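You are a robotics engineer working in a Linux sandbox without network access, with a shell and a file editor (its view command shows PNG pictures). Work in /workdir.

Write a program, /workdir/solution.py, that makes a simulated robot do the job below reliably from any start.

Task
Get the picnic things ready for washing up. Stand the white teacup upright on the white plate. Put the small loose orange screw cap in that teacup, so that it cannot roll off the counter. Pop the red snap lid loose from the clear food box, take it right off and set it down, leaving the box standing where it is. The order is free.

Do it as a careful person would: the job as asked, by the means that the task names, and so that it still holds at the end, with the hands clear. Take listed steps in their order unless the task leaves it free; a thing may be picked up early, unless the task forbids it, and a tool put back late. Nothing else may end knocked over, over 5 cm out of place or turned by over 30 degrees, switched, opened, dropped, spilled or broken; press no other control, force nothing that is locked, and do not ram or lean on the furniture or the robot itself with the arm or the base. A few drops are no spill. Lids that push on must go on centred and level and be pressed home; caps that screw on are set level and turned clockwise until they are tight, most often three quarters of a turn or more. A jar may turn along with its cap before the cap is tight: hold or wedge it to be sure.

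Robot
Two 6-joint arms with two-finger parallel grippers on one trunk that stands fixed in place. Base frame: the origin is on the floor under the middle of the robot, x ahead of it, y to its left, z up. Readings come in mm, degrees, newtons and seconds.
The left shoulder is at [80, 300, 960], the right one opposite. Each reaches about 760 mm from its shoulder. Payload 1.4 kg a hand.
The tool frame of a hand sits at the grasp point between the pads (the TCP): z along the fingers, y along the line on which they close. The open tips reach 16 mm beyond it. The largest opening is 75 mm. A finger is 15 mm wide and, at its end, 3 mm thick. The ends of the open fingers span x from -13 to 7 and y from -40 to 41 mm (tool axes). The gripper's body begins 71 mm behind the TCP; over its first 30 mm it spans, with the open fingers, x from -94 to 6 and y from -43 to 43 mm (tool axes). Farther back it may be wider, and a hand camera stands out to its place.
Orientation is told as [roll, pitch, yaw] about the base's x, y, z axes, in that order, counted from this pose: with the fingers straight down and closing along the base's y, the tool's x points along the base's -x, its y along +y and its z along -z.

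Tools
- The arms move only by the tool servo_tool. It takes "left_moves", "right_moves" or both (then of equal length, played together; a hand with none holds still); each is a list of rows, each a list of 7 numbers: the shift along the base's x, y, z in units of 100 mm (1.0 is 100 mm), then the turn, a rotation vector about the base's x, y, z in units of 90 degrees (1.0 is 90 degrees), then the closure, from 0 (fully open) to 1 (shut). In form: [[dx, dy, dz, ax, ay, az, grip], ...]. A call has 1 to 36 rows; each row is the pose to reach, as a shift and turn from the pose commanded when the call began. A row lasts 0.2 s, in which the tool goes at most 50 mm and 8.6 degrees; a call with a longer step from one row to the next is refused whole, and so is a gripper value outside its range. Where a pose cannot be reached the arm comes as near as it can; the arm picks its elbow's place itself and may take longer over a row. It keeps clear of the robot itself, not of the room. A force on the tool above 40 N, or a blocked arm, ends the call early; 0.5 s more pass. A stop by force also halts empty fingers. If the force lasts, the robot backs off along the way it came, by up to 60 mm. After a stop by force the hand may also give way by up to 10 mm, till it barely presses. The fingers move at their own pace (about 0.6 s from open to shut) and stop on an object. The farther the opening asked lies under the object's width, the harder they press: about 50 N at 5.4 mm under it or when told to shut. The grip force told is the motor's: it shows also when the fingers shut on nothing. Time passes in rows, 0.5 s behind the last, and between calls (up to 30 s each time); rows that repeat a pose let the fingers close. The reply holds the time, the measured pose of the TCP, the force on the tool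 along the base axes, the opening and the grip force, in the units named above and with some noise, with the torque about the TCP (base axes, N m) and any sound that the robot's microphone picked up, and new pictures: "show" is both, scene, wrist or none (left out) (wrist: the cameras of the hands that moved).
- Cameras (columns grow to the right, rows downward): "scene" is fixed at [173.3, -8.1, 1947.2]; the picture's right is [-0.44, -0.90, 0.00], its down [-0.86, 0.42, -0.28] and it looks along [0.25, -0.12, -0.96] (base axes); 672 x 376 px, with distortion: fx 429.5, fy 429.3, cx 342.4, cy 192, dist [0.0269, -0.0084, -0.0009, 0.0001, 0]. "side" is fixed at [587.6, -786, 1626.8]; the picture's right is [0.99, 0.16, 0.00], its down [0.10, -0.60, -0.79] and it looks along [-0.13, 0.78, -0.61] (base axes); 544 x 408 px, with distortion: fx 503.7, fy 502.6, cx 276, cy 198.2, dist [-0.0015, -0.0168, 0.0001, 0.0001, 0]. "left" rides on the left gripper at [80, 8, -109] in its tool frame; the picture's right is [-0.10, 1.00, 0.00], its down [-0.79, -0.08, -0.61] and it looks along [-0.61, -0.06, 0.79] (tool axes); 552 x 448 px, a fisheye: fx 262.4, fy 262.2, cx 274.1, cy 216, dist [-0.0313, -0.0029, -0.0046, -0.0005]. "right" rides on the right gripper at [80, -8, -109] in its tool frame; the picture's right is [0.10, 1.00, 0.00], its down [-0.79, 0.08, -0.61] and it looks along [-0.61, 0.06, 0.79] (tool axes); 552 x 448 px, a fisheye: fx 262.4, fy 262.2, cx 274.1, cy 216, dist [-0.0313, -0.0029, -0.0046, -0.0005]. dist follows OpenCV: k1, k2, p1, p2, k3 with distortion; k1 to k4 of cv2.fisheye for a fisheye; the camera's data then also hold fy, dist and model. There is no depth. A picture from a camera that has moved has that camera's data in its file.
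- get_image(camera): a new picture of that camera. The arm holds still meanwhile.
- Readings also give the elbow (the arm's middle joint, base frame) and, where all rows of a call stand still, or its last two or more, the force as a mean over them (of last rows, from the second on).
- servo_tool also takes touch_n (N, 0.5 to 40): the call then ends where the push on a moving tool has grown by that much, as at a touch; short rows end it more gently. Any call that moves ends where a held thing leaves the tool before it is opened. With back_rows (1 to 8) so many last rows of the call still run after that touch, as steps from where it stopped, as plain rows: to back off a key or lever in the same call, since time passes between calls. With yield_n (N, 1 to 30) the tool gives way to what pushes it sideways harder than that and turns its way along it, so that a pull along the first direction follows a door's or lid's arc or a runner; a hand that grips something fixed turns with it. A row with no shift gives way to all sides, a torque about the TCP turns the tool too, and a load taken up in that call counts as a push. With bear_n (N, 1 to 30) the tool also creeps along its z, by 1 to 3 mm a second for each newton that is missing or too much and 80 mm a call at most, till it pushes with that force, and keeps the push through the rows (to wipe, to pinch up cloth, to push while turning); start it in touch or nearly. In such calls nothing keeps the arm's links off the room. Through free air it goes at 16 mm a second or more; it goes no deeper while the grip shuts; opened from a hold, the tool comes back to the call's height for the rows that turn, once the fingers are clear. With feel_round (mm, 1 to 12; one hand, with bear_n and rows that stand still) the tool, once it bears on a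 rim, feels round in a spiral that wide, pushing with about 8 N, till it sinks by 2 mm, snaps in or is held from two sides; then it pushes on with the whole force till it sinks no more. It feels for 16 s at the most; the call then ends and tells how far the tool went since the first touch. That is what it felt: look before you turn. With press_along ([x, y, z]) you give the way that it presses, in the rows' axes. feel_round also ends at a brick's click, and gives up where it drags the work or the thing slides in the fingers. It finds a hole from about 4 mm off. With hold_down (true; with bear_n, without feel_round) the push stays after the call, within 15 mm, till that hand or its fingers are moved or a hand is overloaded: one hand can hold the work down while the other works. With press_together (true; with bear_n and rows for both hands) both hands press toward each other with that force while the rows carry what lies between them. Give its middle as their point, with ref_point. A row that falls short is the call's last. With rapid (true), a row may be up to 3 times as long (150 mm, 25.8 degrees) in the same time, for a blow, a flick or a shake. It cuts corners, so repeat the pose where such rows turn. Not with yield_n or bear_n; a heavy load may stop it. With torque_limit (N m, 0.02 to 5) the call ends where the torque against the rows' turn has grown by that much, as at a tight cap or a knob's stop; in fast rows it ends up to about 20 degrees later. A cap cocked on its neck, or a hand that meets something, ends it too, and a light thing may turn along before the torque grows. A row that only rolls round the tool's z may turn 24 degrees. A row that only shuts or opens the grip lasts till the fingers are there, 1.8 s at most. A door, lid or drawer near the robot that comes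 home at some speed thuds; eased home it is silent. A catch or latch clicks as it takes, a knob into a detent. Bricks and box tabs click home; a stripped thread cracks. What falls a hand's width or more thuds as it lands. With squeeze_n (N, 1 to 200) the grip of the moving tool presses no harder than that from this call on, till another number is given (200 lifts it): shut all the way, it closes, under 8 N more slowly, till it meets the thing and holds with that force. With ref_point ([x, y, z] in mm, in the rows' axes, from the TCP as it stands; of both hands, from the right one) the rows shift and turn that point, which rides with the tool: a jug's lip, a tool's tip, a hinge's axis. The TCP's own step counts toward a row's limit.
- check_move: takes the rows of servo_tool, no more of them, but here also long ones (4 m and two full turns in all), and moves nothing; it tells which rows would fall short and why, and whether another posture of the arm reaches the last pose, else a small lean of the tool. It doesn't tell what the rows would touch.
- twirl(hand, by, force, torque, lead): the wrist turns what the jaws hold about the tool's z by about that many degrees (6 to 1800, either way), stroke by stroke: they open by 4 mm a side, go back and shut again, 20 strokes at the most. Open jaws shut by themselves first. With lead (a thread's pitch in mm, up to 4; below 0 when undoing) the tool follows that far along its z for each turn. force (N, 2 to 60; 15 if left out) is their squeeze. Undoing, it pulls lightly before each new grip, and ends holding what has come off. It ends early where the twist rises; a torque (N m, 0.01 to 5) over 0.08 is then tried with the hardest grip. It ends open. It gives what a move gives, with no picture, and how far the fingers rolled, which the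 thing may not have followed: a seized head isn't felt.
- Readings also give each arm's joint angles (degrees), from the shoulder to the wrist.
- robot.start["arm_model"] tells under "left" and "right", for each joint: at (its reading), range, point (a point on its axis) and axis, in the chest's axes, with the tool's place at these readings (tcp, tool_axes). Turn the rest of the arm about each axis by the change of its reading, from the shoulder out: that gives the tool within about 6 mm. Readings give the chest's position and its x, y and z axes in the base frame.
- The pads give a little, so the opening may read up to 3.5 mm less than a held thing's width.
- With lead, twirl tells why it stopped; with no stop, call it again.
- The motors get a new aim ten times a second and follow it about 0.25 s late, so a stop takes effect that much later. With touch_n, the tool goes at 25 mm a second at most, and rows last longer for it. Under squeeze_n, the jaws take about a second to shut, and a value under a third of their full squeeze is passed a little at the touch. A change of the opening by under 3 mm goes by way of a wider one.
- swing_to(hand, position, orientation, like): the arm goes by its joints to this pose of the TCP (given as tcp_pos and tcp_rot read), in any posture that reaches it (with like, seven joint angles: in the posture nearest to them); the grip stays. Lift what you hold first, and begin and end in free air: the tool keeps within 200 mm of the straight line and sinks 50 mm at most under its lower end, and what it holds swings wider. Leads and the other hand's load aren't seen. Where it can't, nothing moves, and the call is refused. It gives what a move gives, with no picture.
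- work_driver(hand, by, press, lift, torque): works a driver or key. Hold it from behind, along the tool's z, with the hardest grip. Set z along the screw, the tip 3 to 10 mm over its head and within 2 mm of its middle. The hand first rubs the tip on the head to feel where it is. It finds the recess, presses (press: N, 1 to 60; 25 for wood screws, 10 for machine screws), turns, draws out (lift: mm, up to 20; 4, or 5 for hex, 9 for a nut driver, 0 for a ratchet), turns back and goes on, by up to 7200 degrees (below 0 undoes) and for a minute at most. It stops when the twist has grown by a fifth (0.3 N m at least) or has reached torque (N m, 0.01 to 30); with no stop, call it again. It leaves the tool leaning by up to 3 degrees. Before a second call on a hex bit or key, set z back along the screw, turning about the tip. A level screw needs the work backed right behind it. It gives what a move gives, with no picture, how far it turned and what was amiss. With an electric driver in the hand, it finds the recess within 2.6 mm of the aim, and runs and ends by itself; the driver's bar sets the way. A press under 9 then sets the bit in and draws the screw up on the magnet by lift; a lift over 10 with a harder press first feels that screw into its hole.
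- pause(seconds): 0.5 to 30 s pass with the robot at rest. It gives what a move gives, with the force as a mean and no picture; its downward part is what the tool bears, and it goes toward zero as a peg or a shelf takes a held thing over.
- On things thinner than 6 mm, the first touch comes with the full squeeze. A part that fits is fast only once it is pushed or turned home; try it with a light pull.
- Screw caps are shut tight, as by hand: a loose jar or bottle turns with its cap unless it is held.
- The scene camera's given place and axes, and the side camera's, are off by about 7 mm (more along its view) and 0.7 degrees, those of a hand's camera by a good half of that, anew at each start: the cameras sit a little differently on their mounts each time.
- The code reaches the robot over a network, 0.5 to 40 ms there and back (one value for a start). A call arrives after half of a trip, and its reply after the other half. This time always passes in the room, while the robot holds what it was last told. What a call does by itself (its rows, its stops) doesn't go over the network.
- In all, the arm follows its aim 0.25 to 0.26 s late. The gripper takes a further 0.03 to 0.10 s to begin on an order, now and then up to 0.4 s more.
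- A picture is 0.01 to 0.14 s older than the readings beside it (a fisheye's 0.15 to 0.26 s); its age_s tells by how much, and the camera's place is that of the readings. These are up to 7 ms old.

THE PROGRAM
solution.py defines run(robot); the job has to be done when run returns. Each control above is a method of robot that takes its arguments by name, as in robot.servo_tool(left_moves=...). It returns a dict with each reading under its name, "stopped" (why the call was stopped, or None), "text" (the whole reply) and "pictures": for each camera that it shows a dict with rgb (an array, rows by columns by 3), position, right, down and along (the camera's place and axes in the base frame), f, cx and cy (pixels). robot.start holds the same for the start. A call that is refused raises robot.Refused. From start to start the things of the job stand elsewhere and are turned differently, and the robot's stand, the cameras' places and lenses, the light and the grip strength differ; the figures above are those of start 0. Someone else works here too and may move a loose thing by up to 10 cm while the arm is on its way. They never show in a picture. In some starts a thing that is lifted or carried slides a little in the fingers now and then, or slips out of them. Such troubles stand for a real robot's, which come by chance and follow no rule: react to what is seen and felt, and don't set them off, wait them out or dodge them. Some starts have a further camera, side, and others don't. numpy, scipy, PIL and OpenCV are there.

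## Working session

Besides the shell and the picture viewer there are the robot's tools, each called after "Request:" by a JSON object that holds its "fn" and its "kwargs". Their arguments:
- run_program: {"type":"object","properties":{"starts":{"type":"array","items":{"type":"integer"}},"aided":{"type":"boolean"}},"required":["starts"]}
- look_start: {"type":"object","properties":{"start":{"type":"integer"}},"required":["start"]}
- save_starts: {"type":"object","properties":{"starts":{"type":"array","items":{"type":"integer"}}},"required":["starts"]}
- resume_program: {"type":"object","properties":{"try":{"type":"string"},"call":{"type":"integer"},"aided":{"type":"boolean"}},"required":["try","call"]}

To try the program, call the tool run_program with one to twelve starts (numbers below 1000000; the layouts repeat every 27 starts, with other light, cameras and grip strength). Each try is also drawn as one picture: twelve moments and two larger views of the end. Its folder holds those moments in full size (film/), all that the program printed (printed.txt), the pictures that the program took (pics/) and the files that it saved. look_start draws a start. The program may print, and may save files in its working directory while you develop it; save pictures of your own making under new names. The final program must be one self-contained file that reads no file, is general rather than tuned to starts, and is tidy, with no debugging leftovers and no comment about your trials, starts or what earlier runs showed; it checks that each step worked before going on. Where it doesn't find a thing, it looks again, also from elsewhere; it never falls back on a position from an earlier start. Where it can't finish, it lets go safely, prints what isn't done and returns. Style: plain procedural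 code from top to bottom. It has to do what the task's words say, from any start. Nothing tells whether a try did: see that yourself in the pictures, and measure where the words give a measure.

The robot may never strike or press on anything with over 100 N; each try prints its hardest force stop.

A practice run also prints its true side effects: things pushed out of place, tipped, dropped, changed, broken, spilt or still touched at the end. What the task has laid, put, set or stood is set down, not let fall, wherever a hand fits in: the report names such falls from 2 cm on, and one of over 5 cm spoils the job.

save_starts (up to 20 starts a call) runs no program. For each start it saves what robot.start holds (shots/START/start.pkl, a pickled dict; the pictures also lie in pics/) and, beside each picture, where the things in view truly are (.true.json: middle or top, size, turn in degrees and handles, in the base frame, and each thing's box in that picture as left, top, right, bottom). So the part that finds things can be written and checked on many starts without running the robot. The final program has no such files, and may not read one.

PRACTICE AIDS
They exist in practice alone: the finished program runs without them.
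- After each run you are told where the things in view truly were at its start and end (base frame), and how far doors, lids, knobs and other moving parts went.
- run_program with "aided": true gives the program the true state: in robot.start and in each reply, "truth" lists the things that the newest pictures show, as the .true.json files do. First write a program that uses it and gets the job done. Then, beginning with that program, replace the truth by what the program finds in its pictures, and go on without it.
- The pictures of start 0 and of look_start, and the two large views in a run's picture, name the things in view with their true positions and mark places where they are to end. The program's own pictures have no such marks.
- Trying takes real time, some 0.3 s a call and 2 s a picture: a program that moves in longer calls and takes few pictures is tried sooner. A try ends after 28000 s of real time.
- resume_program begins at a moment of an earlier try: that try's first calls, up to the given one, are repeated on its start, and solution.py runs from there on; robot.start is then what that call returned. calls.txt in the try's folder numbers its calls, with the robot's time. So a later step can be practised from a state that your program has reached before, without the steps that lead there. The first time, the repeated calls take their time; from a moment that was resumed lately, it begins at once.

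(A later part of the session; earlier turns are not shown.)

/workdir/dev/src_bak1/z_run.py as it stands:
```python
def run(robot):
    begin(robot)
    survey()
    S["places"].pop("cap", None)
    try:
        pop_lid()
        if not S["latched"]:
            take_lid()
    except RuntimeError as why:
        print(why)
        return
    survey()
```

```bash
cd /workdir; cat src/e_plan.py
```

```text
# ---------------------------------------------------------------- choosing the grips

CAP_GRIP = np.array([2.0, 0.0, 8.0])  # in the tool frame; held 10 mm over the cap's foot
CAP_OPEN, CUP_OPEN = 46.0, 32.0
CUP_LIFT = 38.0


def plan_cap_grip(hand, place):
    """The best way to take or set the cap at a place: cost, pose above, pose of the grip, opening."""
    plans = []
    for tilt in range(15, 50, 4):
        for skew in range(-60, 61, 12):
            grip = pose_with(CAP_GRIP, place[:3] + 10 * UP, attitude(azimuth_to(hand, place) + skew, tilt))
            above = shifted(grip, 40 * UP - 15 * grip[1][:, 2])
            free = freedom(hand, grip, above)
            for width in (CAP_OPEN, 37.0) if free > 2 else ():
                clouds = [hand_points(pose, width) for pose in between(above, grip, 28)]
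                clear = min(room(cloud, ["cap"]) for cloud in clouds)
                if clear > 1:
                    cost = tilt + abs(skew) / 4 + 2 * max(0, 8 - free) + 3 * max(0, 12 - clear) + (CAP_OPEN - width)
                    plans.append((cost, above, grip, width))
    return min(plans, key=lambda plan: plan[0], default=None)


def plan_cap_release(hand, cup, load):
    """The deepest way into the cup: how far the cap is left over its floor, pose above, pose within."""
    plans, middle = [], load.mean(0)
    for tilt in range(10, 61, 5):
        rot = attitude(azimuth_to(hand, cup), tilt)
        ahead = heading(azimuth_to(hand, cup))
        way_out = UP - np.tan(np.radians(max(tilt - 18, 0))) * ahead
        for height in range(2, 40, 2):
            spot = cup[:3] + (CUP_FLOOR + CAP_HEIGHT / 2 + height) * UP
            poses = [pose_with(middle, spot + beyond * ahead, rot) for beyond in range(-6, 22, 3)]
            rooms = [room_to("cup", cup, hand_points(pose, 2 * CAP_RADIUS + 3, load)).min() for pose in poses]
            if max(rooms) > 3.5:
                within = poses[np.argmax(rooms)]
                above = shifted(within, (CUP_HEIGHT - CUP_FLOOR - height + 18) * way_out)
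                if freedom(hand, within, above) > 2 and room(hand_points(within, 35), ["cup", "cap"]) > 5:
                    plans.append((max(height, 8) - max(rooms) + tilt / 10, height, above, within))
                    if height >= 8:
                        break
    return min(plans, key=lambda plan: plan[0])[1:] if plans else None


def cup_grip(cup, azimuth, tilt, side):
    """A pinch of the cup's wall, on its left or right as seen along the fingers."""
    ahead = heading(azimuth)
    spot = cup[:3] + (CUP_HEIGHT - 10) * UP + side * (CUP_RADIUS - 2.7) * heading(azimuth + 90)
    rot = turn(-side * CUP_TAPER * ahead) @ attitude(azimuth, tilt)
    return pose_with(np.array([0, 0, 3.0]), spot + 0.28 * (tilt - 27) * ahead, rot)


def cup_grip_cost(hand, cup, azimuth, tilt, side, lift):
    pose = cup_grip(cup, azimuth, tilt, side)
    free = freedom(hand, pose, shifted(pose, lift * UP))
    if free < 2:
        return np.inf
    cloud = hand_points(pose, CUP_OPEN)
    clear = min(room(cloud, ["cup", "cap"]), headroom(cloud))
    skew = abs(azimuth - azimuth_to(hand, cup))
    return skew / 6 + 2 * max(0, 8 - free) + 2 * max(0, 12 - clear) if clear > 3 else np.inf


def plan_cup_setting(hand, goal, tilt, side):
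    """Cost, azimuth and place for setting the cup down at the goal, or a little short of it."""
    plans = []
    for short in (0, 8):
        place = goal - short * np.r_[heading(azimuth_to(hand, goal)), 0]
        for azimuth in azimuth_to(hand, goal) + np.arange(-24, 25, 8):
            plans.append((short + cup_grip_cost(hand, place, azimuth, tilt, side, 40), azimuth, place))
    return min(plans, key=lambda plan: plan[0])


def plan_cup_move(cup, goal):
    """Cost, hand, azimuth, tilt and side of the best grip for taking the cup to the goal."""
    plans = [(np.inf,)]
    for hand in HANDS:
        for tilt in range(20, 66, 3):
            for side in (1, -1) if tilt < min(plans)[0] else ():
                cost = tilt + plan_cup_setting(hand, goal, tilt, side)[0]
                for azimuth in azimuth_to(hand, cup) + np.arange(-40, 41, 10) if cost < np.inf else ():
                    if abs(wrap(azimuth + 90 * side - cup[3])) > 65:
                        plans.append((cost + cup_grip_cost(hand, cup, azimuth, tilt, side, 50), hand, azimuth, tilt, side))
    return min(plans)


def free_spots(radius, ignore):
    """Places at the front of the counter where it is bare for this far around."""
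    xs, ys = np.arange(FRONT_EDGE, BACK_ROW, 5.0), np.arange(-600, 500, 5.0)
    cam = S["overview"]
    view, seen = top_view(cam, cv2.GaussianBlur(cam["rgb"].astype(np.float32), (0, 0), 2), COUNTER, xs, ys)
    warmth = np.log((view[..., 0] + 5) / (view[..., 2] + 5))
    bare = seen & (warmth > 0.4 * np.median(warmth[seen]))
    cells = block(xs, ys, [COUNTER]).reshape(len(ys), len(xs), 3).swapaxes(0, 1)
    for thing, place in S["places"].items():
        if thing in ignore:
            bare |= gap(cells, place) < 2 * CUP_RADIUS
    for thing, place in S["places"].items():
        if thing not in ignore:
            bare &= room_to(thing, place, cells.reshape(-1, 3)).reshape(bare.shape) > (20 if thing == "cup" else 0)
    bare[[0, -1]] = False
    wide = 5 * cv2.distanceTransform(bare.astype(np.uint8), cv2.DIST_L2, 5) > radius
    return [np.r_[cell, 0] for cell in cells[::2, ::2][wide[::2, ::2]]]


def meeting_spots(thing, radius):
    """Free places of the counter, the easiest for both hands first."""
    spots = sorted(free_spots(radius, [thing]), key=lambda spot: max(gap(spot, ARM_BASE[hand]) for hand in HANDS))
    if not spots:
        raise RuntimeError(f"no free place to pass the {thing} from hand to hand")
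    return spots


FINGERTIP = np.array([7.0, 0.0, 13.0])  # in the tool frame, between the two tips
LID_PINCH = np.array([3.0, 0.0, 13.5])
LID_OPEN, RIM_RISE, BOX_SKEW = 50.0, 10.5, 22.5
PINCH_DEPTH, PINCH_TILT, SETTING_TILT, LID_LIFT = 45.0, 82.0, 68.0, 26.0


def box_axis(box):
    """The bearing of the box's long side, toward the left."""
    return 90 + wrap(2 * box[3] - 180) / 2


def box_grip(box, skew, lean, tilt=36.0):
    """A slanting grip round the foot of the box's right end, the fingers' edges under the lid's rim."""
    axis = box_axis(box)
    spot = box[:3] - 46.5 * heading(axis) - 6 * heading(axis - 90) + (9 + 0.5 * lean) * UP
    return pose_with(FINGERTIP, spot, turn(-lean * heading(axis - skew)) @ attitude(axis - skew, tilt, 180))


def box_approach(box):
    """The poses that lead to that grip. Skew and lean are as good as the wrist's range allows."""
    def cost(option):
        free = freedom("right", box_grip(box, *option), box_grip(box, *option, 24))
        return abs(option[0] - BOX_SKEW) + 0.8 * option[1] + 4 * max(0, 6 - free)
    skew, lean = min(((BOX_SKEW + more, lean) for more in range(-6, 10) for lean in range(7)), key=cost)
    ahead, way = heading(box_axis(box) - skew), []
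    for back, height, more in ((62, 80, 24), (45, 15, 8), (25, 0, 3), (8, 0, 0), (0, 0, 0)):
        poses = [shifted(box_grip(box, skew + s, lean), height * UP - back * ahead) for s in np.linspace(0, more, 7)]
        way.append(max(poses, key=lambda pose: min(freedom("right", pose), 6)))
    log("  way", skew, lean, cost((skew, lean)))  # DEV
    return way


def lid_pinch(lid, depth, tilt=PINCH_TILT):
    """A pinch in the middle of the lid's near side, the tips this far from the lid's middle.

    The hand is held high: the lower finger lifts the rim to the upper one, which so cannot press it home.
    """
    ahead = box_axis(lid) - 90
    return pose_with(LID_PINCH, lid[:3] + (LID_HEIGHT / 2 + RIM_RISE) * UP - depth * heading(ahead), attitude(ahead, tilt, -90))


def plan_lid_setting(box):
    """The nearest free place for the lid in front of the box."""
    ahead, plans = heading(box_axis(box) - 90), []
    for spot in free_spots(LID_WIDTH / 2 + 6, []):
        spot[3] = box[3]
        if (box - spot)[:3] @ ahead > LID_WIDTH + 10 and gap(spot, box) < 330:
            down = lid_pinch(spot + [0, 0, 15, 0], PINCH_DEPTH, SETTING_TILT)
            free = freedom("right", down, shifted(down, -25 * ahead))
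            lying = at_place(shape_of("lid")[:48], spot)
            clear = min(room(lying), room(hand_points(down, LID_OPEN)), lying[:, 0].min() - FRONT_EDGE - 12)
            if free > 2 and clear > 8:
                plans.append((gap(spot, box) + 6 * max(0, 20 - clear) + 5 * max(0, 8 - free), spot))
    if not plans:
        raise RuntimeError("no free place for the lid")
    return min(plans, key=lambda plan: plan[0])[1]
```

```bash
cd /workdir; cat src/f_steps.py src/z_run.py
```

```text
# ---------------------------------------------------------------- keeping track of the things

def tell_truth(why):  # DEV
    names = {"cup": "teacup", "plate": "side plate", "cap": "orange bottle cap", "box": "food box", "lid": "lid"}  # DEV
    names = {k: v for k, v in names.items() if k in S.get("focus", names)}  # DEV
    out = []  # DEV
    for key, name in names.items():  # DEV
        for t in S.get("truth") or []:  # DEV
            if t["name"] == name and t["centre"][0] < 850:  # DEV
                c = np.array(t["centre"]) - (12.5 * heading(t["yaw"]) if key == "cup" else 0)  # DEV
                out += [key, c, t["yaw"], t["tilt"]]  # DEV
    if out: log("  TRUE", why, *out)  # DEV
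# DEV
# DEV
def views_of(near):
    """Pictures in which to seek a thing: from above first, then from the hands."""
    yield S["overview"]
    for spot in ([] if near is None else [near]) + [[500, -150], [500, 200], [520, 20], [480, -330]]:
        hand = "left" if spot[1] > 0 else "right"
        azimuth = bearing(np.asarray(spot[:2]) - ARM_BASE[hand][:2])
        out = np.clip(gap(spot[:2], ARM_BASE[hand][:2]) - 60, 300, 480)
        go_over(hand, (ARM_BASE[hand] + out * heading(azimuth) + 110 * UP, attitude(azimuth, max(15, (out - 290) / 5))))
        yield look(hand)


def on_plate(place):
    return "plate" in S["places"] and gap(place, S["places"]["plate"]) < PLATE_RADIUS - 15


def find_in(cam, thing):
    """The place of a thing in a picture, or None. The box is found by its lid."""
    if thing == "box":
        place = find(cam, "lid", COUNTER + LID_SEAT)
        return None if place is None else place - [0, 0, LID_SEAT, 0]
    place = find(cam, thing, COUNTER + (LID_FLAPS if thing == "lid" else 0))
    if thing == "cup" and place is None and "plate" in S["places"]:
        return find_cup_on_plate(cam, S["places"]["plate"])
    if thing in ("cup", "cap") and place is not None and on_plate(place):
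        return find(cam, thing, COUNTER + PLATE_FLOOR)
    return place


def seek(thing):
    for cam in views_of(S["places"].get(thing)):
        place = find_in(cam, thing)
        if place is not None:
            S["places"][thing] = place
            log("  found", thing, place)  # DEV
            return place
    raise RuntimeError(f"the {thing} was not found")


def still_there(hand, thing, reach=10):
    """Look at a thing from near by, and note its place. Tells whether it was where expected."""
    cam, before = look(hand), S["places"][thing]
    seat = np.array([0, 0, LID_SEAT if thing == "box" else 0, 0])
    place, share = fit_outline(cam, "lid" if thing == "box" else thing, before + seat, reach)
    log("  check", thing, place, "off", (place - seat - before), "share", round(share * 100))  # DEV
    tell_truth("check")  # DEV
    if share > 0.42 and gap(place, before) < reach:
        S["places"][thing] = place - seat
        return True
    place = find_in(cam, thing)
    if place is None:
        place = find_in(look_from_above(), thing)
    log("  REFOUND", thing, place)  # DEV
    if place is None or gap(place, before) > 160:
        raise RuntimeError(f"the {thing} is no longer where it was")
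    S["places"][thing] = place
    return False


def check_hold(hand, thing):
    if opening(hand) < LEAST_HOLD[thing]:
        S["load"].pop(hand, None)
        raise RuntimeError(f"the {thing} is not between the fingers")


# ---------------------------------------------------------------- the cap

def take_cap(hand):
    for _ in range(4):
        planned = S["places"]["cap"]
        plan = plan_cap_grip(hand, planned)
        if plan is None:
            raise RuntimeError("no room to grip the cap")
        _, above, grip, width = plan
        S["closure"][hand] = 1 - width / FULL_OPENING
        go_over(hand, above)
        if not still_there(hand, "cap"):
            continue
        straight(hand, shifted(grip, (S["places"]["cap"] - planned)[:3] + 16 * UP - 4 * grip[1][:, 2]))
        if still_there(hand, "cap"):
            break
        straight(hand, above)
    else:
        raise RuntimeError("the cap does not stay put")
    grip = shifted(grip, (S["places"]["cap"] - planned)[:3])
    straight(hand, grip, speed=8)
    settle(hand, grip, 2, tries=2)
    set_fingers(hand, 0, squeeze_n=25)
    check_hold(hand, "cap")
    keep_hold(hand, at_place(shape_of("cap")[::4], S["places"].pop("cap")))
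    straight(hand, shifted(grip, 18 * UP))
    check_hold(hand, "cap")


def pass_cap(giver, taker):
    """Move the cap to where the other hand can take it."""
    log("PASS")  # DEV
    for spot in meeting_spots("cap", 55)[:60:3]:
        setting = plan_cap_grip(giver, spot)
        if setting and plan_cap_grip(taker, spot):
            break
    else:
        raise RuntimeError("no place for the cap that both hands reach")
    take_cap(giver)
    _, above, grip, width = setting
    travel(giver, joints_for(giver, shifted(grip, 20 * UP)))
    check_hold(giver, "cap")
    look(giver)
    down = pose_with(S["load"][giver].mean(0), spot[:3] + CAP_HEIGHT / 2 * UP, grip[1])
    straight(giver, down, speed=8)
    let_go(giver, width)
    S["places"]["cap"] = spot
    straight(giver, above)


def put_cap_in_cup():
    seek("plate")
    cup, cap = seek("cup"), seek("cap")
    if gap(cap, cup) < CUP_RADIUS + 25 and cap_in_cup(S["overview"], cup):
        return
    trial = pose_with(CAP_GRIP, 10 * UP, attitude(0, 30))
    load = (shape_of("cap")[::4] - trial[0]) @ trial[1]
    grips = {hand: plan_cap_grip(hand, cap) for hand in HANDS}
    drops = {hand: (plan_cap_release(hand, cup, load) or [np.inf])[0] for hand in HANDS}
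    hand = min(HANDS, key=lambda h: drops[h] + (0 if grips[h] else 6))
    log("CAP", hand, drops, {h: g and round(g[0]) for h, g in grips.items()})  # DEV
    if drops[hand] == np.inf or not any(grips.values()):
        raise RuntimeError("the cap or the cup is out of reach")
    if grips[hand] is None:
        pass_cap(OTHER[hand], hand)
    take_cap(hand)
    for _ in range(4):
        planned = S["places"]["cup"]
        plan = plan_cap_release(hand, planned, S["load"][hand])
        if plan is None:
            raise RuntimeError("the cup is out of reach")
        log("  release", plan[0], plan[1][0], plan[2][0])  # DEV
        travel(hand, joints_for(hand, shifted(plan[1], 12 * UP)))
        check_hold(hand, "cap")
        if not still_there(hand, "cup"):
            continue
        above = shifted(plan[1], (S["places"]["cup"] - planned)[:3])
        straight(hand, above)
        settle(hand, above)
        if still_there(hand, "cup", 6):
            break
    else:
        raise RuntimeError("the cup does not stay put")
    above, within = (shifted(pose, (S["places"]["cup"] - planned)[:3]) for pose in plan[1:])
    straight(hand, within, speed=10)
    settle(hand, within, 2, tries=1)
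    check_hold(hand, "cap")
    let_go(hand, opening(hand) + 8)
    straight(hand, above, shifted(above, 12 * UP))
    S["done"]["cap"] = cap_in_cup(look(hand), S["places"]["cup"])
    tell_truth("released")  # DEV


# ---------------------------------------------------------------- the cup

def carry(hand, goal):
    """Take what the hand holds level to this pose, on an arc about the arm's base."""
    start = true_pose(hand)
    ends = [(azimuth_to(hand, p[0]), gap(p[0], ARM_BASE[hand]), p[0][2]) for p in (start, goal)]
    change = turn_between(start[1], goal[1])
    way = [(np.r_[ARM_BASE[hand][:2], z] + out * heading(azimuth), turn(s * change) @ start[1])
           for s, (azimuth, out, z) in zip(np.linspace(0, 1, 9)[1:], np.linspace(*ends, 9)[1:])]
    straight(hand, *way, speed=30)


def take_cup(goal):
    """Pinch the cup's wall so that it can be set down at the goal. Tells the hand, its tilt and side."""
    for _ in range(4):
        plan = plan_cup_move(S["places"]["cup"], goal)
        log("CUP", *plan)  # DEV
        if plan[0] == np.inf:
            raise RuntimeError("the cup or its goal is out of reach")
        _, hand, azimuth, tilt, side = plan
        S["closure"][hand] = 1 - CUP_OPEN / FULL_OPENING
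        go_over(hand, shifted(cup_grip(S["places"]["cup"], azimuth, tilt, side), 50 * UP))
        if still_there(hand, "cup"):
            straight(hand, shifted(cup_grip(S["places"]["cup"], azimuth, tilt, side), 30 * UP))
            if still_there(hand, "cup"):
                break
    else:
        raise RuntimeError("the cup does not stay put")
    grip = cup_grip(S["places"]["cup"], azimuth, tilt, side)
    straight(hand, grip, speed=10)
    settle(hand, grip, 2, tries=2)
    set_fingers(hand, 0, squeeze_n=200)
    check_hold(hand, "cup")
    keep_hold(hand, at_place(shape_of("cup")[::6], S["places"].pop("cup")))
    lifted = shifted(grip, CUP_LIFT * UP)
    straight(hand, lifted, speed=10)
    settle(hand, lifted, 5, tries=1)
    check_hold(hand, "cup")
    return hand, tilt, side


def move_cup(spot=None):
    """Stand the cup on the plate, or at a spot of the counter."""
    def goal():
        return S["places"]["plate"] + [0, 0, PLATE_FLOOR, 0] if spot is None else spot
    hand, tilt, side = take_cup(goal())
    for _ in range(4):
        cost, azimuth, place = plan_cup_setting(hand, goal(), tilt, side)
        if cost == np.inf:
            raise RuntimeError("the plate is out of reach with this grip")
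        down = cup_grip(place, azimuth, tilt, side)
        carry(hand, shifted(down, (COUNTER + CUP_LIFT - place[2]) * UP))
        check_hold(hand, "cup")
        if spot is not None or still_there(hand, "plate", 12):
            break
    else:
        raise RuntimeError("the plate does not stay put")
    straight(hand, shifted(down, 10 * UP), shifted(down, -6 * UP), speed=7)
    look(hand)  # DEV
    tell_truth("down")  # DEV
    let_go(hand, CUP_OPEN)
    S["places"]["cup"] = place
    straight(hand, shifted(down, 40 * UP))
    look(hand)  # DEV
    tell_truth("set")  # DEV


def put_cup_on_plate():
    plate, cup = seek("plate"), seek("cup")
    if cup_stands_on_plate():
        S["done"]["cup"] = True
    elif plan_cup_move(cup, plate + [0, 0, PLATE_FLOOR, 0])[0] < 76 or S["cup_passed"]:
        move_cup()
    else:
        S["cup_passed"] = True
        move_cup(meeting_spots("cup", 72)[0])


def cup_stands_on_plate():
    return gap(S["places"]["cup"], S["places"]["plate"]) < 38


# ---------------------------------------------------------------- the lid

def lever(hand, degrees, sink, **options):
    """Rock the hand upright about its fingertips, pressing them down. Tells whether it could."""
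    place, rot = S["aim"][hand]
    rocked = pose_with(FINGERTIP, place + rot @ FINGERTIP - sink * UP, rot @ about(1, -degrees))
    q = inverse(hand, rocked)
    log("    lever", q)  # DEV
    return (q > JOINT_LOW - 1).all() and (q < JOINT_HIGH).all() and send(hand, [rocked] * 2, **options)


def tell_tips(hand):  # DEV
    t = [t for t in S.get("truth") or [] if t["name"] == "food box"]  # DEV
    p, r = true_pose(hand)  # DEV
    log("  TIPS", (p + r @ FINGERTIP - S["places"]["box"][:3]), "open", opening(hand), *(["box", t[0]["centre"], t[0]["yaw"], t[0]["tilt"]] if t else []))  # DEV
# DEV
# DEV
def pop_lid(hand):
    """The fingertips hold the box down by its foot while the fingers' edges lever the lid's end up."""
    S["closure"][hand] = 0
    for _ in range(4):
        go_over(hand, box_approach(S["places"]["box"])[0])
        if still_there(hand, "box", 15):
            break
    else:
        raise RuntimeError("the box does not stay put")
    way = box_approach(S["places"]["box"])
    log("POP")  # DEV
    for stage, speed in enumerate((15, 12, 8, 4), 1):
        straight(hand, way[stage], speed=speed)
        if stage > 2:
            settle(hand, way[stage], 1.5, tries=2)
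        if stage < 4:
            look(hand)
    tell_tips(hand)  # DEV
    for squeeze in (6, 25):
        if opening(hand) > LEAST_HOLD["box"]:
            set_fingers(hand, 0, squeeze_n=squeeze)
    steps = 0
    while S["latched"] and steps < 12 and opening(hand) > LEAST_HOLD["box"] and lever(hand, 2, 1.5):
        steps += 1
    look(hand)  # DEV
    log("  POPPED", steps, S["latched"], opening(hand))  # DEV
    tell_truth("popped")  # DEV
    if not S["latched"]:
        set_fingers(hand, 0, squeeze_n=8)
        lever(hand, 3, -0.75 * steps)
        look(hand)  # DEV
        tell_truth("extra")  # DEV
    let_go(hand, FULL_OPENING)
    straight(hand, shifted(true_pose(hand), way[2][0] - way[4][0] + 2 * UP), way[1], way[0], speed=12)
    still_there(hand, "box", 15)
    if S["latched"]:
        raise RuntimeError("the lid is still on fast")


def reach_for_rim(hand, lid, depth):
    """Bring the open fingers round the lid's rim, guided by pictures. Tells the lid's place."""
    for stand_off, speed in ((18, 15), (4, 8), (0, 4), (0, 4)):
        pose = lid_pinch(lid, depth + stand_off)
        straight(hand, pose, speed=speed)
        if not stand_off:
            settle(hand, pose, 0.8)
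        cam = look(hand)
        lid, share = fit_outline(cam, "lid", lid, 7, free_height=True)
        if share < 0.5:
            raise RuntimeError("the lid is no longer where it was")
        miss = (true_pose(hand)[0] - lid_pinch(lid, depth)[0]) @ about(2, box_axis(lid) - 90)
        log("  rim", lid, share * 100, "miss", miss)  # DEV
        if abs(miss[0]) < 1 and abs(miss[2]) < 2.5:
            break
    return lid, cam


def take_lid(hand):
    """Pinch the loose lid's rim and lift it clear of the box. Tells where the lid was."""
    S["closure"][hand] = 1 - LID_OPEN / FULL_OPENING
    travel(hand, joints_for(hand, shifted(lid_pinch(S["places"]["box"] + [0, 0, LID_SEAT, 0], 85, 70), 40 * UP)))
    still_there(hand, "box", 15)
    lid, depth = S["places"]["box"] + [0, 0, LID_SEAT + 2, 0], PINCH_DEPTH
    for _ in range(4):
        lid, cam = reach_for_rim(hand, lid, depth)
        box = S["places"]["box"] = np.r_[lid[:2], COUNTER, lid[3]]
        standing, grip = box_foot_showing(cam, box), true_pose(hand)
        for squeeze in (12, 30):
            set_fingers(hand, 0, squeeze_n=squeeze)
        if S["latched"]:
            let_go(hand, LID_OPEN)
            raise RuntimeError("the lid snapped on again")
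        if opening(hand) < LEAST_HOLD["lid"]:
            depth -= 1.5
        else:
            keep_hold(hand, at_place(shape_of("lid")[::4], lid + [0, 0, 4, 0]))
            straight(hand, shifted(grip, 16 * UP), speed=6)
            showing = box_foot_showing(look(hand), box)
            log("  foot", standing * 100, showing * 100)  # DEV
            tell_truth("lifted")  # DEV
            if showing > standing / 2:
                check_hold(hand, "lid")
                straight(hand, shifted(grip, LID_LIFT * UP), speed=10)
                return lid
            straight(hand, grip, speed=5)
            depth += 1.5
        let_go(hand, LID_OPEN)
    raise RuntimeError("the fingers get no hold on the lid alone")


def set_lid_down(hand, spot):
    """The far edge touches first, as the hand has to slant down to keep clear of the counter."""
    down = lid_pinch(spot + [0, 0, 14, 0], PINCH_DEPTH, SETTING_TILT)
    ahead, lifted = heading(box_axis(spot) - 90), true_pose(hand)
    log("  spot", spot, joints_for(hand, down))  # DEV
    straight(hand, shifted(lifted, (down[0] - lifted[0]) @ ahead * ahead), shifted(down, 28 * UP))
    check_hold(hand, "lid")
    look(hand)
    tell_truth("near")  # DEV
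    straight(hand, down, speed=6)
    look(hand)  # DEV
    tell_truth("down")  # DEV
    let_go(hand, 26)
    S["places"]["lid"] = spot + [0, 0, LID_FLAPS, 0]
    straight(hand, shifted(down, -22 * ahead), shifted(down, -22 * ahead + 50 * UP), speed=10)


def take_lid_off():
    hand = "right"
    S["focus"] = "box lid"  # DEV
    seek("box")
    plan_lid_setting(S["places"]["box"])
    if S["latched"]:
        pop_lid(hand)
    lid = take_lid(hand)
    S["lid_lifted"] = True
    set_lid_down(hand, plan_lid_setting(lid))


# ---------------------------------------------------------------- the whole job

def survey():
    """With the arms out of the way, see from above where things are and what is done."""
    for hand in HANDS:
        park(hand)
    cam = S["overview"] = look_from_above()
    places, done, seen = S["places"], S["done"], set()
    for thing in ("plate", "cup", "cap", "lid" if S["lid_lifted"] else "box"):
        place = find_in(cam, thing)
        log("  survey", thing, place)  # DEV
        if place is not None:
            places[thing] = place
            seen.add(thing)
    done["cup"] = {"cup", "plate"} <= seen and cup_stands_on_plate()
    if "cup" in seen and cap_in_cup(cam, places["cup"]):
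        done["cap"] = True
        places.pop("cap", None)
    elif "cap" in seen:
        done["cap"] = False
    done["lid"] = "lid" in seen and room_to("box", places["box"], at_place(shape_of("lid"), places["lid"])).min() > -8
    if not done["lid"]:
        places.pop("lid", None)
    S.pop("focus", None)  # DEV
    tell_truth("survey")  # DEV
    log("STATE", done)  # DEV


def back_off(hand):
    """Leave the things by the way that has the most room."""
    pose = true_pose(hand)
    if room(hand_points(pose, opening(hand))) < 25:
        back = -heading(bearing(pose[1][:, 2]))
        ways = [[shifted(pose, a * back + b * UP), shifted(pose, a * back + 70 * UP)] for a, b in ((0, 30), (20, 30), (45, 2))]
        straight(hand, *max(ways, key=lambda way: sum(
            min(room(hand_points(p, opening(hand))) - 4, 0) for p in between(pose, way[0], 5) + between(*way, 5))))


def let_go_safely(hand):
    """Put what the hand holds back where it was taken, and get clear."""
    try:
        if hand in S["load"] and opening(hand) > LEAST_HOLD["cup"]:
            taken = S["taken"][hand]
            if gap(taken[0], true_pose(hand)[0]) > 10:
                travel(hand, joints_for(hand, shifted(taken, CUP_LIFT * UP)))
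            straight(hand, shifted(taken, -2 * UP), speed=7)
    finally:
        if S["closure"][hand] == 1:
            let_go(hand, min(FULL_OPENING, opening(hand) + 20))
    back_off(hand)


def attempt(step, *arguments):
    """Tells whether a step ran through."""
    try:
        step(*arguments)
    except (RuntimeError, S["robot"].Refused) as trouble:
        print(f"Trouble: {trouble}.")
        log("TROUBLE", trouble)  # DEV
        return False
    return True


JOBS = {"cap": (put_cap_in_cup, "the cap is not in the teacup"),
        "cup": (put_cup_on_plate, "the teacup does not stand on the plate"),
        "lid": (take_lid_off, "the lid is not off the box and set down")}
MOST_TRIES = 5


def run(robot):
    begin(robot)
    S.update(done=dict.fromkeys(JOBS, False), lid_lifted=False, cup_passed=False)
    tries = dict.fromkeys(JOBS, 0)
    attempt(survey)
    while True:
        left = [job for job in JOBS if not S["done"][job] and tries[job] < MOST_TRIES]
        if not left:
            break
        tries[left[0]] += 1
        if not attempt(JOBS[left[0]][0]):
            for hand in HANDS:
                attempt(let_go_safely, hand)
        attempt(survey)
    for job, (_, lack) in JOBS.items():
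        if not S["done"][job]:
            print(f"Not done: {lack}.")
```

```bash
cd /workdir; cat dev/v3.py; cat dev/x1.py; cat dev/ev.sh dev/lg.sh dev/xb.sh; cat dev/view.py; cat dev/lib.py; ls runs | tail -30
```

```text
import numpy as np
from scipy.spatial.transform import Rotation as Ro
D=np.diag([-1.,1,-1])
def run(robot):
    G={'r':robot.start}
    def R(): return Ro.from_euler('xyz',G['r']['right_tcp_rot'],degrees=True).as_matrix()@D
    def go(tag,rows,**k):
        r=G['r']=robot.servo_tool(right_moves=np.array(rows).tolist(),show="wrist",**k)
        print(tag,r["right_tcp_pos"],r["right_tcp_rot"],r["right_opening"],r.get("heard"),r["right_wrist_torque"],*[(np.array(t["centre"],int).tolist(),t["tilt"]) for n in("food box","lid") for t in r["truth"] if t["name"]==n and t["centre"][0]<800],(r['stopped'] or '')[25:60])
        return r
    def lever(deg,sink,**k): return go("lever",[[0,0,-sink/100,*(-deg/90*R()[:,1]),1]]*2,ref_point=(R()@[7,0,13]).tolist(),**k)
    #X
    for i in range(5):
        if lever(2,1.5)['right_opening']<62:break
    #Y
    go("open",[[0,0,.05,0,0,0,0]]*3)
    go("back",[[-.04,-.09,0,0,0,0,0],[-.08,-.18,0,0,0,0,0],[-.1,-.25,0,0,0,0,0]])
    robot.get_image(camera="scene")
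def run(robot):
    begin(robot)
    S.update(done=dict.fromkeys(JOBS, False), lid_lifted=False, cup_passed=False)
    survey(); hand="right"; S["focus"]="box lid"
    if not attempt(pop_lid,hand):return
    S["closure"][hand] = 1 - LID_OPEN / FULL_OPENING
    travel(hand, joints_for(hand, shifted(lid_pinch(S["places"]["box"] + [0, 0, LID_SEAT, 0], 85, 70), 35 * UP)))
    still_there(hand, "box", 15)
    lid = S["places"]["box"] + [0, 0, LID_SEAT + 2, 0]
    tr=lambda:[(t["centre"],t["tilt"]) for n in("food box","lid") for t in S["truth"] if t["name"]==n and t["centre"][0]<800]
    for depth in (47.5,46.5,45.5,44.5,43.5,42.5):
        lid, cam = reach_for_rim(hand, lid, depth)
        miss = (true_pose(hand)[0] - lid_pinch(lid, depth)[0]) @ about(2, box_axis(lid) - 90)
        box = np.r_[lid[:2], COUNTER, lid[3]]
        standing, grip, t0 = box_foot_showing(cam, box), true_pose(hand), tr()
        set_fingers(hand, 22, squeeze_n=8)
        sh=box_foot_showing(look(hand), box)
        log("DEPTH",round(depth-miss[0],1),"dz",round(miss[2],1),"pic",S["shots"],"latched",S["latched"],t0,"->",tr(),"foot",round(standing*100),round(sh*100),opening(hand))
        let_go(hand, LID_OPEN)
        if S["latched"]:break
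    look_from_above()
# key events of the last run of each start
cd /workdir; for s in "$@"; do R=$(ls -d runs/*_start$s|tail -1); echo "== $R"; grep -v "^Trouble" $R/printed.txt | tail -6; grep "^CAP\|^CUP\|^POP\|^PASS\|TROUBLE\|REFOUND\|heard\|stopped\|out of reach\|foot\|orange\|cup on plate\|survey .* None" $R/log.txt | grep -v "survey cap None" | sed 's/\.0\([],  ]\)/\1/g; s/ F \[[^]]*\]//; s/stopped in row[^|]*stopped in row/stopped in row/; s/^ *//' | cut -c1-140 | tr '\n' ';'; echo; done
cd /workdir; R=$(ls -d runs/*_start$1|tail -1); echo $R; cat $R/printed.txt | tail -8; grep -v "${2:-^    try\|^    guess\|picture\|settled\|  look }" $R/log.txt | sed 's/scene \[.*//; s/\.0\([],  ]\)/\1/g; s/stopped in row[^|]*stopped in row/stopped in row/' | cut -c1-${3:-200}
cd /workdir; cat src/*.py dev/$1.py > solution.py; python3 -m py_compile solution.py; rm -rf __pycache__
# view.py start(or run prefix) numbers cols scale
exec(open('/workdir/dev/lib.py').read())
def rundir(a): return sorted(glob.glob(f'/workdir/runs/*_start{a}'))[-1] if '_' not in a else glob.glob(f'/workdir/runs/{a}')[0]
def load(run,n): return pickle.load(open(glob.glob(f'{run}/v{int(n):03d}_*.pkl')[0],'rb'))
def draw(d,sc=1,marks=True):
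    c=d['cam'];im=cv2.resize(c['rgb'][:,:,::-1],None,fx=sc,fy=sc,interpolation=cv2.INTER_CUBIC)
    for th,p in d['places'].items() if marks else ():
        if th=='box':th,p='lid',p+[0,0,LID_SEAT,0]
        if (p[:3]-c['position'])@axes(c)[2]<5:continue
        for u in project(c,outline(c,at_place(shape_of(th),p))[0]):cv2.circle(im,tuple(((u+.5)*sc).astype(int)),1,(0,255,0),-1)
    if 'fingers' in c:
        if marks:cv2.drawContours(im,cv2.findContours(cv2.resize(c['fingers'],None,fx=sc,fy=sc),0,1)[0],-1,(255,128,0),1)
        im=im[::-1,::-1].copy()
    else:
        u,v=(project(c,np.array([560,0,930.]))*sc).astype(int);im=np.pad(im,((600,600),(600,600),(0,0)));H,W=int(448*sc),int(552*sc)
        im=cv2.resize(im[600+v-H//3:600+v+H//3,600+u-W//3:600+u+W//3],(W,H),interpolation=cv2.INTER_CUBIC)
    return im
def sheet(ims,cols):
    while len(ims)%cols:ims.append(ims[0]*0)
    ims=[cv2.resize(i,ims[0].shape[1::-1]) for i in ims]
    cv2.imwrite('/workdir/dev/a.png',np.vstack([np.hstack(ims[i:i+cols]) for i in range(0,len(ims),cols)]))
if __name__=='__main__':
    ims=[]
    for spec in sys.argv[1].split('+'):
        a,ns=spec.split(':')
        for n in ns.split(','):
            im=draw(load(rundir(a),n),float(sys.argv[3]) if len(sys.argv)>3 else 1,len(sys.argv)<5);cv2.putText(im,f'{a}:{n}',(3,14),0,.5,(0,255,255),1);ims.append(im)
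    sheet(ims,int(sys.argv[2]))
import os,glob,json,time,sys
os.chdir('/tmp')
for f in sorted(glob.glob('/workdir/src/*.py')):exec(compile(open(f).read(),f,'exec'))
np.set_printoptions(suppress=True,linewidth=200,precision=2)
LOG=sys.stdout
def shot(s): return pickle.load(open(f'/workdir/shots/{s}/start.pkl','rb'))
def truths(s):
    T={}
    for f in glob.glob(f'/workdir/shots/{s}/pics/*.true.json'):
        for t in json.load(open(f))['things']:
            if t['name']!='lid' or t['centre'][0]<800:T[t['name']]=t
    T.setdefault('lid',dict(centre=[580,-150,973],yaw=-90));return T
016_start3
017_start3
018_start0
019_start0
020_start0
021_start0
022_start1
022_start4
023_start1
023_start4
024_start0
025_start0
026_start0
027_start0
028_start0
028_start3
029_start1
029_start16
029_start2
029_start5
030_start2
030_start6
031_start16
031_start2
031_start6
031_start7
032_start6
033_start7
034_start6
035_start7
```

```bash
cd /workdir; for r in 032_start6 033_start7 034_start6 035_start7; do echo == $r; cut -c1-220 runs/$r/printed.txt; done; for r in 031_start2 031_start6 031_start7 031_start16; do echo == $r; grep -A40 "^POP" runs/$r/log.txt | grep -v "look\|picture\|settled" | head -34 | cut -c1-170; done
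```

```text
== 032_start6
[574.1, -345.8, 935.5] [3.8, 36.6, -107.7]
up+open [573.2, -345.9, 936.3] [3.5, 35.5, -107.8] 75.2 snap [([580.0, -290.0, 944.0], 0), ([580.0, -290.0, 973.0], 0)]
back [564.4, -367.3, 942.3] [4.4, 35.3, -107.0] 75.2 None [([579.0, -290.0, 944.0], 0), ([579.0, -290.0, 973.0], 0)]
== 033_start7
[578.6, -307.0, 935.6] [-4.1, 29.2, -117.3]
up+open [577.4, -309.1, 936.2] [-4.5, 27.2, -117.7] 75.0 snap [([583.0, -242.0, 944.0], 0), ([582.0, -242.0, 973.0], 0)]
back [569.4, -327.6, 934.3] [-4.4, 27.3, -117.0] 75.0 None [([583.0, -242.0, 944.0], 0), ([582.0, -242.0, 973.0], 0)]
== 034_start6
lever [574.3, -344.9, 935.3] [3.7, 35.4, -107.9] 71.4 None [0.25, 0.07, 0.1] ([580, -290, 945], 1) ([579, -289, 974], 1) 
lever [574.9, -343.8, 935.8] [3.7, 32.9, -108.0] 70.0 None [0.1, 0.08, 0.06] ([580, -288, 946], 3) ([579, -288, 985], 7) 
lever [574.7, -343.6, 935.4] [3.4, 31.9, -108.4] 69.3 None [0.23, 0.11, 0.01] ([580, -287, 946], 3) ([579, -288, 987], 8) 
lever [574.7, -343.7, 935.0] [3.9, 28.9, -108.0] 64.7 None [0.13, 0.17, 0.05] ([580, -284, 948], 6) ([577, -283, 978], 5) 
lever [574.3, -343.1, 934.1] [3.9, 27.0, -107.9] 63.8 None [0.18, 0.07, 0.03] ([580, -282, 948], 5) ([578, -282, 978], 5) 
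open [575.7, -343.6, 935.7] [4.5, 25.9, -107.5] 75.0 None [0.08, -0.02, 0.02] ([582, -282, 944], 0) ([582, -282, 975], 0) 
back [566.8, -361.9, 935.2] [3.6, 25.8, -107.6] 75.0 None [0.02, -0.03, -0.07] ([582, -281, 944], 0) ([582, -281, 975], 0) 
== 035_start7
lever [579.9, -305.5, 935.9] [-4.0, 27.4, -117.3] 66.3 None [0.35, -0.06, 0.04] ([583, -240, 945], 1) ([583, -240, 981], 4) 
lever [580.3, -304.2, 936.3] [-4.0, 26.4, -117.5] 66.2 None [0.41, -0.05, -0.02] ([584, -239, 945], 1) ([584, -238, 981], 4) 
lever [581.4, -303.4, 939.6] [-3.6, 24.6, -116.9] 66.1 None [0.45, -0.07, 0.02] ([585, -237, 947], 2) ([585, -236, 983], 2) 
lever [580.0, -304.5, 932.7] [-3.4, 21.1, -116.7] 59.7 None [0.12, 0.09, 0.11] ([585, -234, 945], 1) ([585, -234, 975], 1) 
open [584.0, -306.5, 934.2] [-2.3, 20.3, -116.4] 74.9 None [0.09, 0.05, 0.04] ([585, -234, 944], 0) ([585, -234, 975], 0) 
back [579.6, -314.9, 933.4] [-3.0, 22.2, -116.6] 74.9 None [0.08, 0.07, -0.19] ([585, -234, 944], 0) ([585, -234, 975], 0) 
== 031_start2
POP
      r t 13.6 [555.5, -255.1, 945.7] open 75.0 F [-0.1, 0.0, 2.0]  
      r t 15.7 [562.0, -239.7, 931.8] open 74.9 F [-0.4, -1.7, 3.2]  
      r t 18.3 [567.5, -221.6, 931.5] open 75.0 F [-6.8, 0.5, -0.4]  
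      r t 19.2 [568.5, -220.5, 931.6] open 75.0 F [-3.5, -2.6, 1.8]  
      r t 20.1 [568.3, -220.6, 931.4] open 75.0 F [3.6, -3.2, 5.7]  
      r t 22.2 [571.4, -220.1, 931.4] open 75.0 F [1.0, -4.0, 4.6]  
      r t 23.1 [571.2, -216.6, 931.2] open 75.0 F [1.2, -6.5, 5.8]  
      r t 24.1 [571.3, -213.4, 930.7] open 74.9 F [1.5, -4.3, 3.6]  
  TIPS [-4.3, -47.0, 10.4] open 74.9 box [580.0, -150.0, 944.0] -90.0 0
      r t 26.2 [569.0, -202.2, 930.7] open 69.6 F [-2.8, -1.4, 2.3]  
      r t 28.1 [568.8, -201.6, 930.5] open 68.7 F [-3.4, -0.1, 4.1]  
    lever [-2.4, 46.0, 67.5, 58.1, 123.5, -110.1]
      r t 29.0 [569.1, -200.7, 931.0] open 68.6 F [-5.3, -0.5, 1.7]  
    lever [-1.9, 46.4, 66.0, 59.7, 121.6, -110.3]
      r t 30.0 [569.8, -198.6, 931.3] open 68.5 F [-3.6, -0.9, 2.8]  
    lever [-1.4, 46.9, 64.3, 61.4, 119.6, -110.4]
      r t 30.9 [569.9, -198.2, 931.4] open 68.5 F [-5.3, -0.5, 1.9]  
    lever [-0.9, 47.4, 62.7, 63.0, 117.7, -110.6]
      r t 31.8 [569.9, -197.8, 932.0] open 68.4 F [-5.7, -0.3, 2.3]  
    lever [-0.4, 48.0, 60.9, 64.7, 115.7, -110.9]
      r t 32.8 [570.7, -196.4, 932.0] open 68.1 F [-3.0, -1.9, 3.1]  
    lever [0.2, 48.7, 59.0, 66.4, 113.8, -111.1]
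      r t 33.7 [571.3, -195.2, 932.1] open 68.3 F [-6.3, -0.5, 2.4]  heard: pop
  POPPED 6 False 68.3
  TRUE popped box [577.0, -131.0, 944.0] -89.0 0 lid [577.0, -131.0, 975.0] -89.0 0
      r t 36.0 [571.4, -194.2, 932.8] open 68.5 F [-1.2, -1.9, 3.3]  
    lever [1.0, 49.8, 54.6, 70.6, 110.9, -111.6]
      r t 37.1 [572.5, -193.5, 933.3] open 63.8 F [2.7, 0.5, 0.8] stopped in row 2 (right hand): the held thing left the tool; the commanded pose is now the measured one 
== 031_start6
POP
      r t 14.4 [562.8, -399.8, 947.6] open 74.6 F [-3.8, 2.5, -0.4]  
      r t 16.4 [569.9, -382.0, 933.5] open 74.6 F [-3.5, 0.6, 0.9]  
      r t 18.5 [575.4, -365.6, 933.8] open 74.6 F [4.5, -3.8, 2.4]  
      r t 19.4 [575.9, -365.8, 932.9] open 74.6 F [-2.0, 0.3, 1.0]  
      r t 20.4 [576.1, -365.9, 932.7] open 74.6 F [-4.3, 1.1, 0.5]  
      r t 22.2 [576.5, -365.0, 933.3] open 74.6 F [-0.4, -3.0, 4.1]  
      r t 23.1 [578.2, -360.8, 933.6] open 74.6 F [1.1, -5.9, 5.6]  
      r t 24.3 [579.1, -355.3, 933.4] open 74.6 F [-2.1, -0.9, -0.9]  
  TIPS [-4.4, -43.8, 13.0] open 74.6 box [580.0, -299.0, 944.0] -90.0 0
      r t 26.6 [580.0, -349.4, 933.4] open 72.2 F [-1.8, -0.5, 0.5]  
      r t 28.6 [580.1, -349.3, 933.4] open 71.6 F [-4.5, 0.9, 0.8]  
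    lever [-19.7, 55.8, 47.3, 74.2, 124.9, -89.4]
      r t 30.1 [580.7, -347.0, 933.7] open 71.3 F [-5.0, 1.3, -0.5]  heard: pop
  POPPED 1 False 71.3
  TRUE popped box [580.0, -291.0, 945.0] -89.0 1 lid [579.0, -290.0, 974.0] -89.0 1
      r t 32.3 [580.3, -347.0, 933.6] open 72.0 F [4.2, -4.8, 3.4]  
    lever [-18.9, 55.4, 46.1, 75.3, 121.9, -90.3]
      r t 33.3 [580.4, -346.6, 933.3] open 71.3 F [0.5, -1.2, 1.6]  
  TRUE extra box [580.0, -289.0, 945.0] -89.0 2 lid [579.0, -289.0, 974.0] -89.0 1
      r t 34.8 [580.7, -346.6, 934.1] open 75.0 F [-2.1, 0.8, 1.2]  heard: snap
      r t 39.5 [553.7, -412.1, 1006.1] open 75.0 F [9.0, -5.9, 1.6]  
      r t 40.2 [553.6, -411.9, 1006.7] open 75.0 F [5.4, -3.7, 1.9]  
  check box [586.8, -289.0, 965.0, 91.9] off [-2.0, 10.3, 0.0, 1.0] share 91
  TRUE check box [580.0, -289.0, 944.0] -89.0 0 lid [579.0, -289.0, 973.0] -89.0 0
TROUBLE the lid is still on fast
== 031_start7
POP
      r t 14.3 [553.1, -351.0, 945.8] open 75.0 F [-6.0, 3.6, -0.5]  
      r t 16.6 [561.2, -333.8, 929.9] open 75.0 F [3.5, -2.9, 0.6]  
      r t 18.5 [566.8, -322.8, 930.1] open 75.0 F [6.1, -4.7, 1.3]  
      r t 19.4 [567.1, -321.3, 930.1] open 75.0 F [6.1, -5.4, 2.1]  
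      r t 20.4 [567.0, -310.0, 929.8] open 75.0 F [-10.8, 2.4, -1.9]  
      r t 22.1 [568.1, -311.3, 928.9] open 75.0 F [0.4, -2.7, 3.0]  
      r t 23.0 [569.8, -311.5, 929.6] open 75.0 F [-7.1, 0.6, 0.1]  
  TIPS [-5.8, -47.4, 9.2] open 75.0 box [580.0, -248.0, 944.0] -90.0 0
      r t 25.3 [570.7, -310.9, 929.6] open 67.2 F [-6.8, 1.4, 0.3]  
      r t 27.2 [571.4, -310.2, 929.9] open 66.7 F [-6.7, 1.5, -0.4]  
    lever [-15.5, 53.0, 52.5, 72.1, 124.6, -101.8]
      r t 28.1 [571.9, -307.6, 930.4] open 66.6 F [-6.2, 1.9, -1.3]  
    lever [-15.0, 53.4, 50.9, 73.4, 122.7, -102.1]
      r t 29.1 [572.6, -306.8, 931.0] open 66.6 F [-6.4, 1.6, 0.3]  
    lever [-14.5, 53.9, 49.2, 74.8, 120.7, -102.4]
      r t 30.0 [573.9, -306.1, 931.2] open 66.6 F [-6.2, 0.9, 0.1]  
    lever [-14.0, 54.5, 47.4, 76.2, 118.7, -102.8]
      r t 30.9 [573.9, -305.3, 931.5] open 66.7 F [-5.5, 0.6, 0.7]  
    lever [-13.5, 55.2, 45.4, 77.7, 116.8, -103.1]
      r t 31.9 [575.0, -304.5, 932.0] open 66.7 F [-5.1, 1.0, 0.6]  heard: pop
  POPPED 5 False 66.7
  TRUE popped box [582.0, -242.0, 945.0] -89.0 0 lid [582.0, -241.0, 973.0] -89.0 1
      r t 34.2 [575.3, -304.3, 931.7] open 66.9 F [-5.2, 0.4, 1.3]  
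    lever [-12.6, 56.7, 40.3, 81.7, 113.8, -103.7]
      r t 35.3 [574.6, -304.9, 930.8] open 62.6 F [-5.1, 1.2, -0.8] stopped in row 2 (right hand): the held thing left the tool; the commanded pose is now the measured on
  TRUE extra box [582.0, -240.0, 944.0] -88.0 0 lid [582.0, -239.0, 973.0] -88.0 0
      r t 36.8 [574.3, -305.6, 930.6] open 75.1 F [1.7, -0.7, 1.4]  
      r t 40.9 [544.4, -365.7, 1004.6] open 75.1 F [5.2, -2.9, -0.2]  
== 031_start16
POP
      r t 14.4 [542.4, -454.6, 946.0] open 75.0 F [-6.5, 4.0, -2.5]  
      r t 16.4 [549.3, -435.5, 932.9] open 75.0 F [-7.1, 3.4, -0.3]  
      r t 18.2 [557.6, -418.7, 933.8] open 75.0 F [-4.1, 2.7, 0.4]  
      r t 19.3 [557.9, -419.4, 933.9] open 75.0 F [6.5, -4.9, 2.8]  
      r t 20.2 [557.3, -419.1, 933.6] open 74.9 F [7.3, -4.9, 3.5]  
      r t 22.3 [557.1, -416.3, 932.2] open 75.0 F [-5.5, 2.3, 0.5]  
      r t 23.2 [558.2, -414.8, 933.4] open 75.0 F [-4.5, 0.8, -0.1]  
      r t 24.2 [559.0, -413.3, 933.3] open 75.0 F [-4.6, -0.8, 1.7]  
  TIPS [-5.9, -47.6, 12.9] open 75.0 box [580.0, -350.0, 944.0] -90.0 0
      r t 26.7 [560.7, -409.8, 933.4] open 67.2 F [-7.3, 2.7, 1.1]  
      r t 28.6 [560.9, -409.7, 933.5] open 66.9 F [-7.7, 2.0, 0.8]  
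    lever [-26.8, 59.5, 39.1, 77.5, 124.6, -81.8]
      r t 29.6 [562.6, -406.1, 933.5] open 66.9 F [5.0, -5.4, 4.8]  
    lever [-26.3, 58.7, 40.0, 76.8, 122.6, -82.5]
      r t 30.5 [562.6, -405.9, 933.2] open 66.8 F [1.4, -1.8, 3.1]  
    lever [-25.8, 57.9, 40.8, 76.2, 120.6, -83.3]
      r t 31.9 [563.0, -403.4, 934.2] open 65.6 F [5.2, -4.0, 5.5]  
    lever [-25.3, 57.1, 41.5, 75.7, 118.5, -84.0]
      r t 32.9 [562.7, -403.2, 934.0] open 65.5 F [5.7, -5.1, 5.2]  heard: pop
  POPPED 4 False 65.5
  TRUE popped box [581.0, -339.0, 945.0] -88.0 2 lid [580.0, -338.0, 974.0] -88.0 2
      r t 35.1 [562.1, -405.0, 933.5] open 65.5 F [-3.7, -0.3, 1.6]  
    lever [-24.5, 56.4, 40.7, 76.5, 115.5, -85.0]
      r t 36.6 [562.1, -403.5, 933.5] open 62.9 F [-5.7, 1.9, 0.3]  
  TRUE extra box [581.0, -334.0, 944.0] -88.0 0 lid [581.0, -334.0, 973.0] -88.0 0
      r t 38.3 [564.5, -404.9, 934.8] open 74.9 F [-2.2, 1.3, 1.4]  heard: snap
      r t 42.9 [534.0, -463.9, 1006.9] open 75.0 F [4.1, -2.8, 0.5]  
```

```bash
cd /workdir; ls runs/029_start1/*.pkl | xargs -n1 basename | tr '\n' ' '; echo; grep -A200 "^POP" runs/029_start1/log.txt | grep "picture\|TRUE\|foot\|rim\|spot" | cut -c1-150;  grep -A200 "^POP" runs/029_start2/log.txt | grep "picture\|TRUE\|foot\|rim\|spot" | cut -c1-150
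```

```text
v001_scene.pkl v002_left.pkl v003_left.pkl v004_left.pkl v005_left.pkl v006_left.pkl v007_scene.pkl v008_left.pkl v009_left.pkl v010_left.pkl v011_left.pkl v012_left.pkl v013_scene.pkl v014_right.pkl v015_right.pkl v016_right.pkl v017_right.pkl v018_right.pkl v019_right.pkl v020_right.pkl v021_right.pkl v022_right.pkl v023_right.pkl v024_right.pkl v025_right.pkl v026_scene.pkl 
    picture 15 right
    picture 16 right
    picture 17 right
    picture 18 right
  TRUE check box [583.0, -240.0, 944.0] -92.0 0 lid [583.0, -240.0, 975.0] -92.0 0
    picture 19 right
  TRUE check box [583.0, -240.0, 944.0] -92.0 0 lid [583.0, -240.0, 975.0] -92.0 0
    picture 20 right
  rim [587.7, -234.3, 966.3, 88.1] 88.9 miss [-16.3, -2.1, -0.3]
    picture 21 right
  rim [588.1, -236.3, 966.2, 89.7] 88.9 miss [-5.1, 3.1, 0.0]
    picture 22 right
  rim [587.5, -235.6, 966.4, 90.6] 83.3 miss [0.9, 1.3, 2.5]
    picture 23 right
  foot 43.0 39.0
  TRUE lifted box [583.0, -240.0, 944.0] -92.0 0 lid [583.0, -240.0, 993.0] -92.0 5
  spot [470.0, -220.0, 914.0, 90.6] [8.3, -12.8, 162.8, -35.8, 82.1, -92.6]
    picture 24 right
  TRUE near box [583.0, -240.0, 944.0] -92.0 0 lid [463.0, -227.0, 952.0] -91.0 17
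    picture 25 right
  TRUE down box [583.0, -240.0, 944.0] -92.0 0 lid [468.0, -223.0, 938.0] -91.0 15
    picture 26 scene
  TRUE survey cup [627.9, -10.1, 951.0] 151.0 0 plate [620.0, -10.0, 924.0] -90.0 0 cap [620.0, -9.0, 935.0] 151.0 0 box [583.0, -240.0, 944.0] -92.0 
    picture 15 right
    picture 16 right
    picture 17 right
    picture 18 right
  TRUE check box [583.0, -141.0, 944.0] -91.0 0 lid [584.0, -141.0, 975.0] -91.0 0
    picture 19 right
  TRUE check box [583.0, -141.0, 944.0] -91.0 0 lid [584.0, -141.0, 975.0] -91.0 0
    picture 20 right
  rim [582.8, -140.8, 966.3, 89.1] 90.3 miss [-16.1, 0.6, -2.7]
    picture 21 right
  rim [582.9, -141.2, 966.3, 89.4] 88.9 miss [-3.0, 0.2, -1.7]
    picture 22 right
  rim [582.2, -140.4, 966.5, 89.6] 90.3 miss [0.8, -1.3, -0.7]
    picture 23 right
  foot 42.0 58.3
  TRUE lifted box [581.0, -142.0, 945.0] -91.0 1 lid [582.0, -141.0, 980.0] -91.0 5
  spot [460.0, -140.0, 914.0, 89.6] [30.5, -8.5, 158.4, -34.4, 62.3, -104.6]
    picture 24 right
  TRUE near box [462.0, -137.0, 950.0] -91.0 9 lid [468.0, -137.0, 983.0] -91.0 12
    picture 25 right
  TRUE down box [474.0, -133.0, 948.0] -91.0 4 lid [476.0, -134.0, 981.0] -91.0 8
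    picture 26 scene
  TRUE survey cup [637.8, 81.5, 951.0] 26.0 0 plate [620.0, 90.0, 924.0] -90.0 0 cap [644.0, 78.0, 935.0] 86.0 0 box [477.0, -134.0, 944.0] -90.0 0 li
```

```bash
cd /workdir; python3 dev/view.py "029*_start1:22,23,24,26+029*_start2:22,23,24,26" 4 0.9 nomarks
```

```text
(no output)
```

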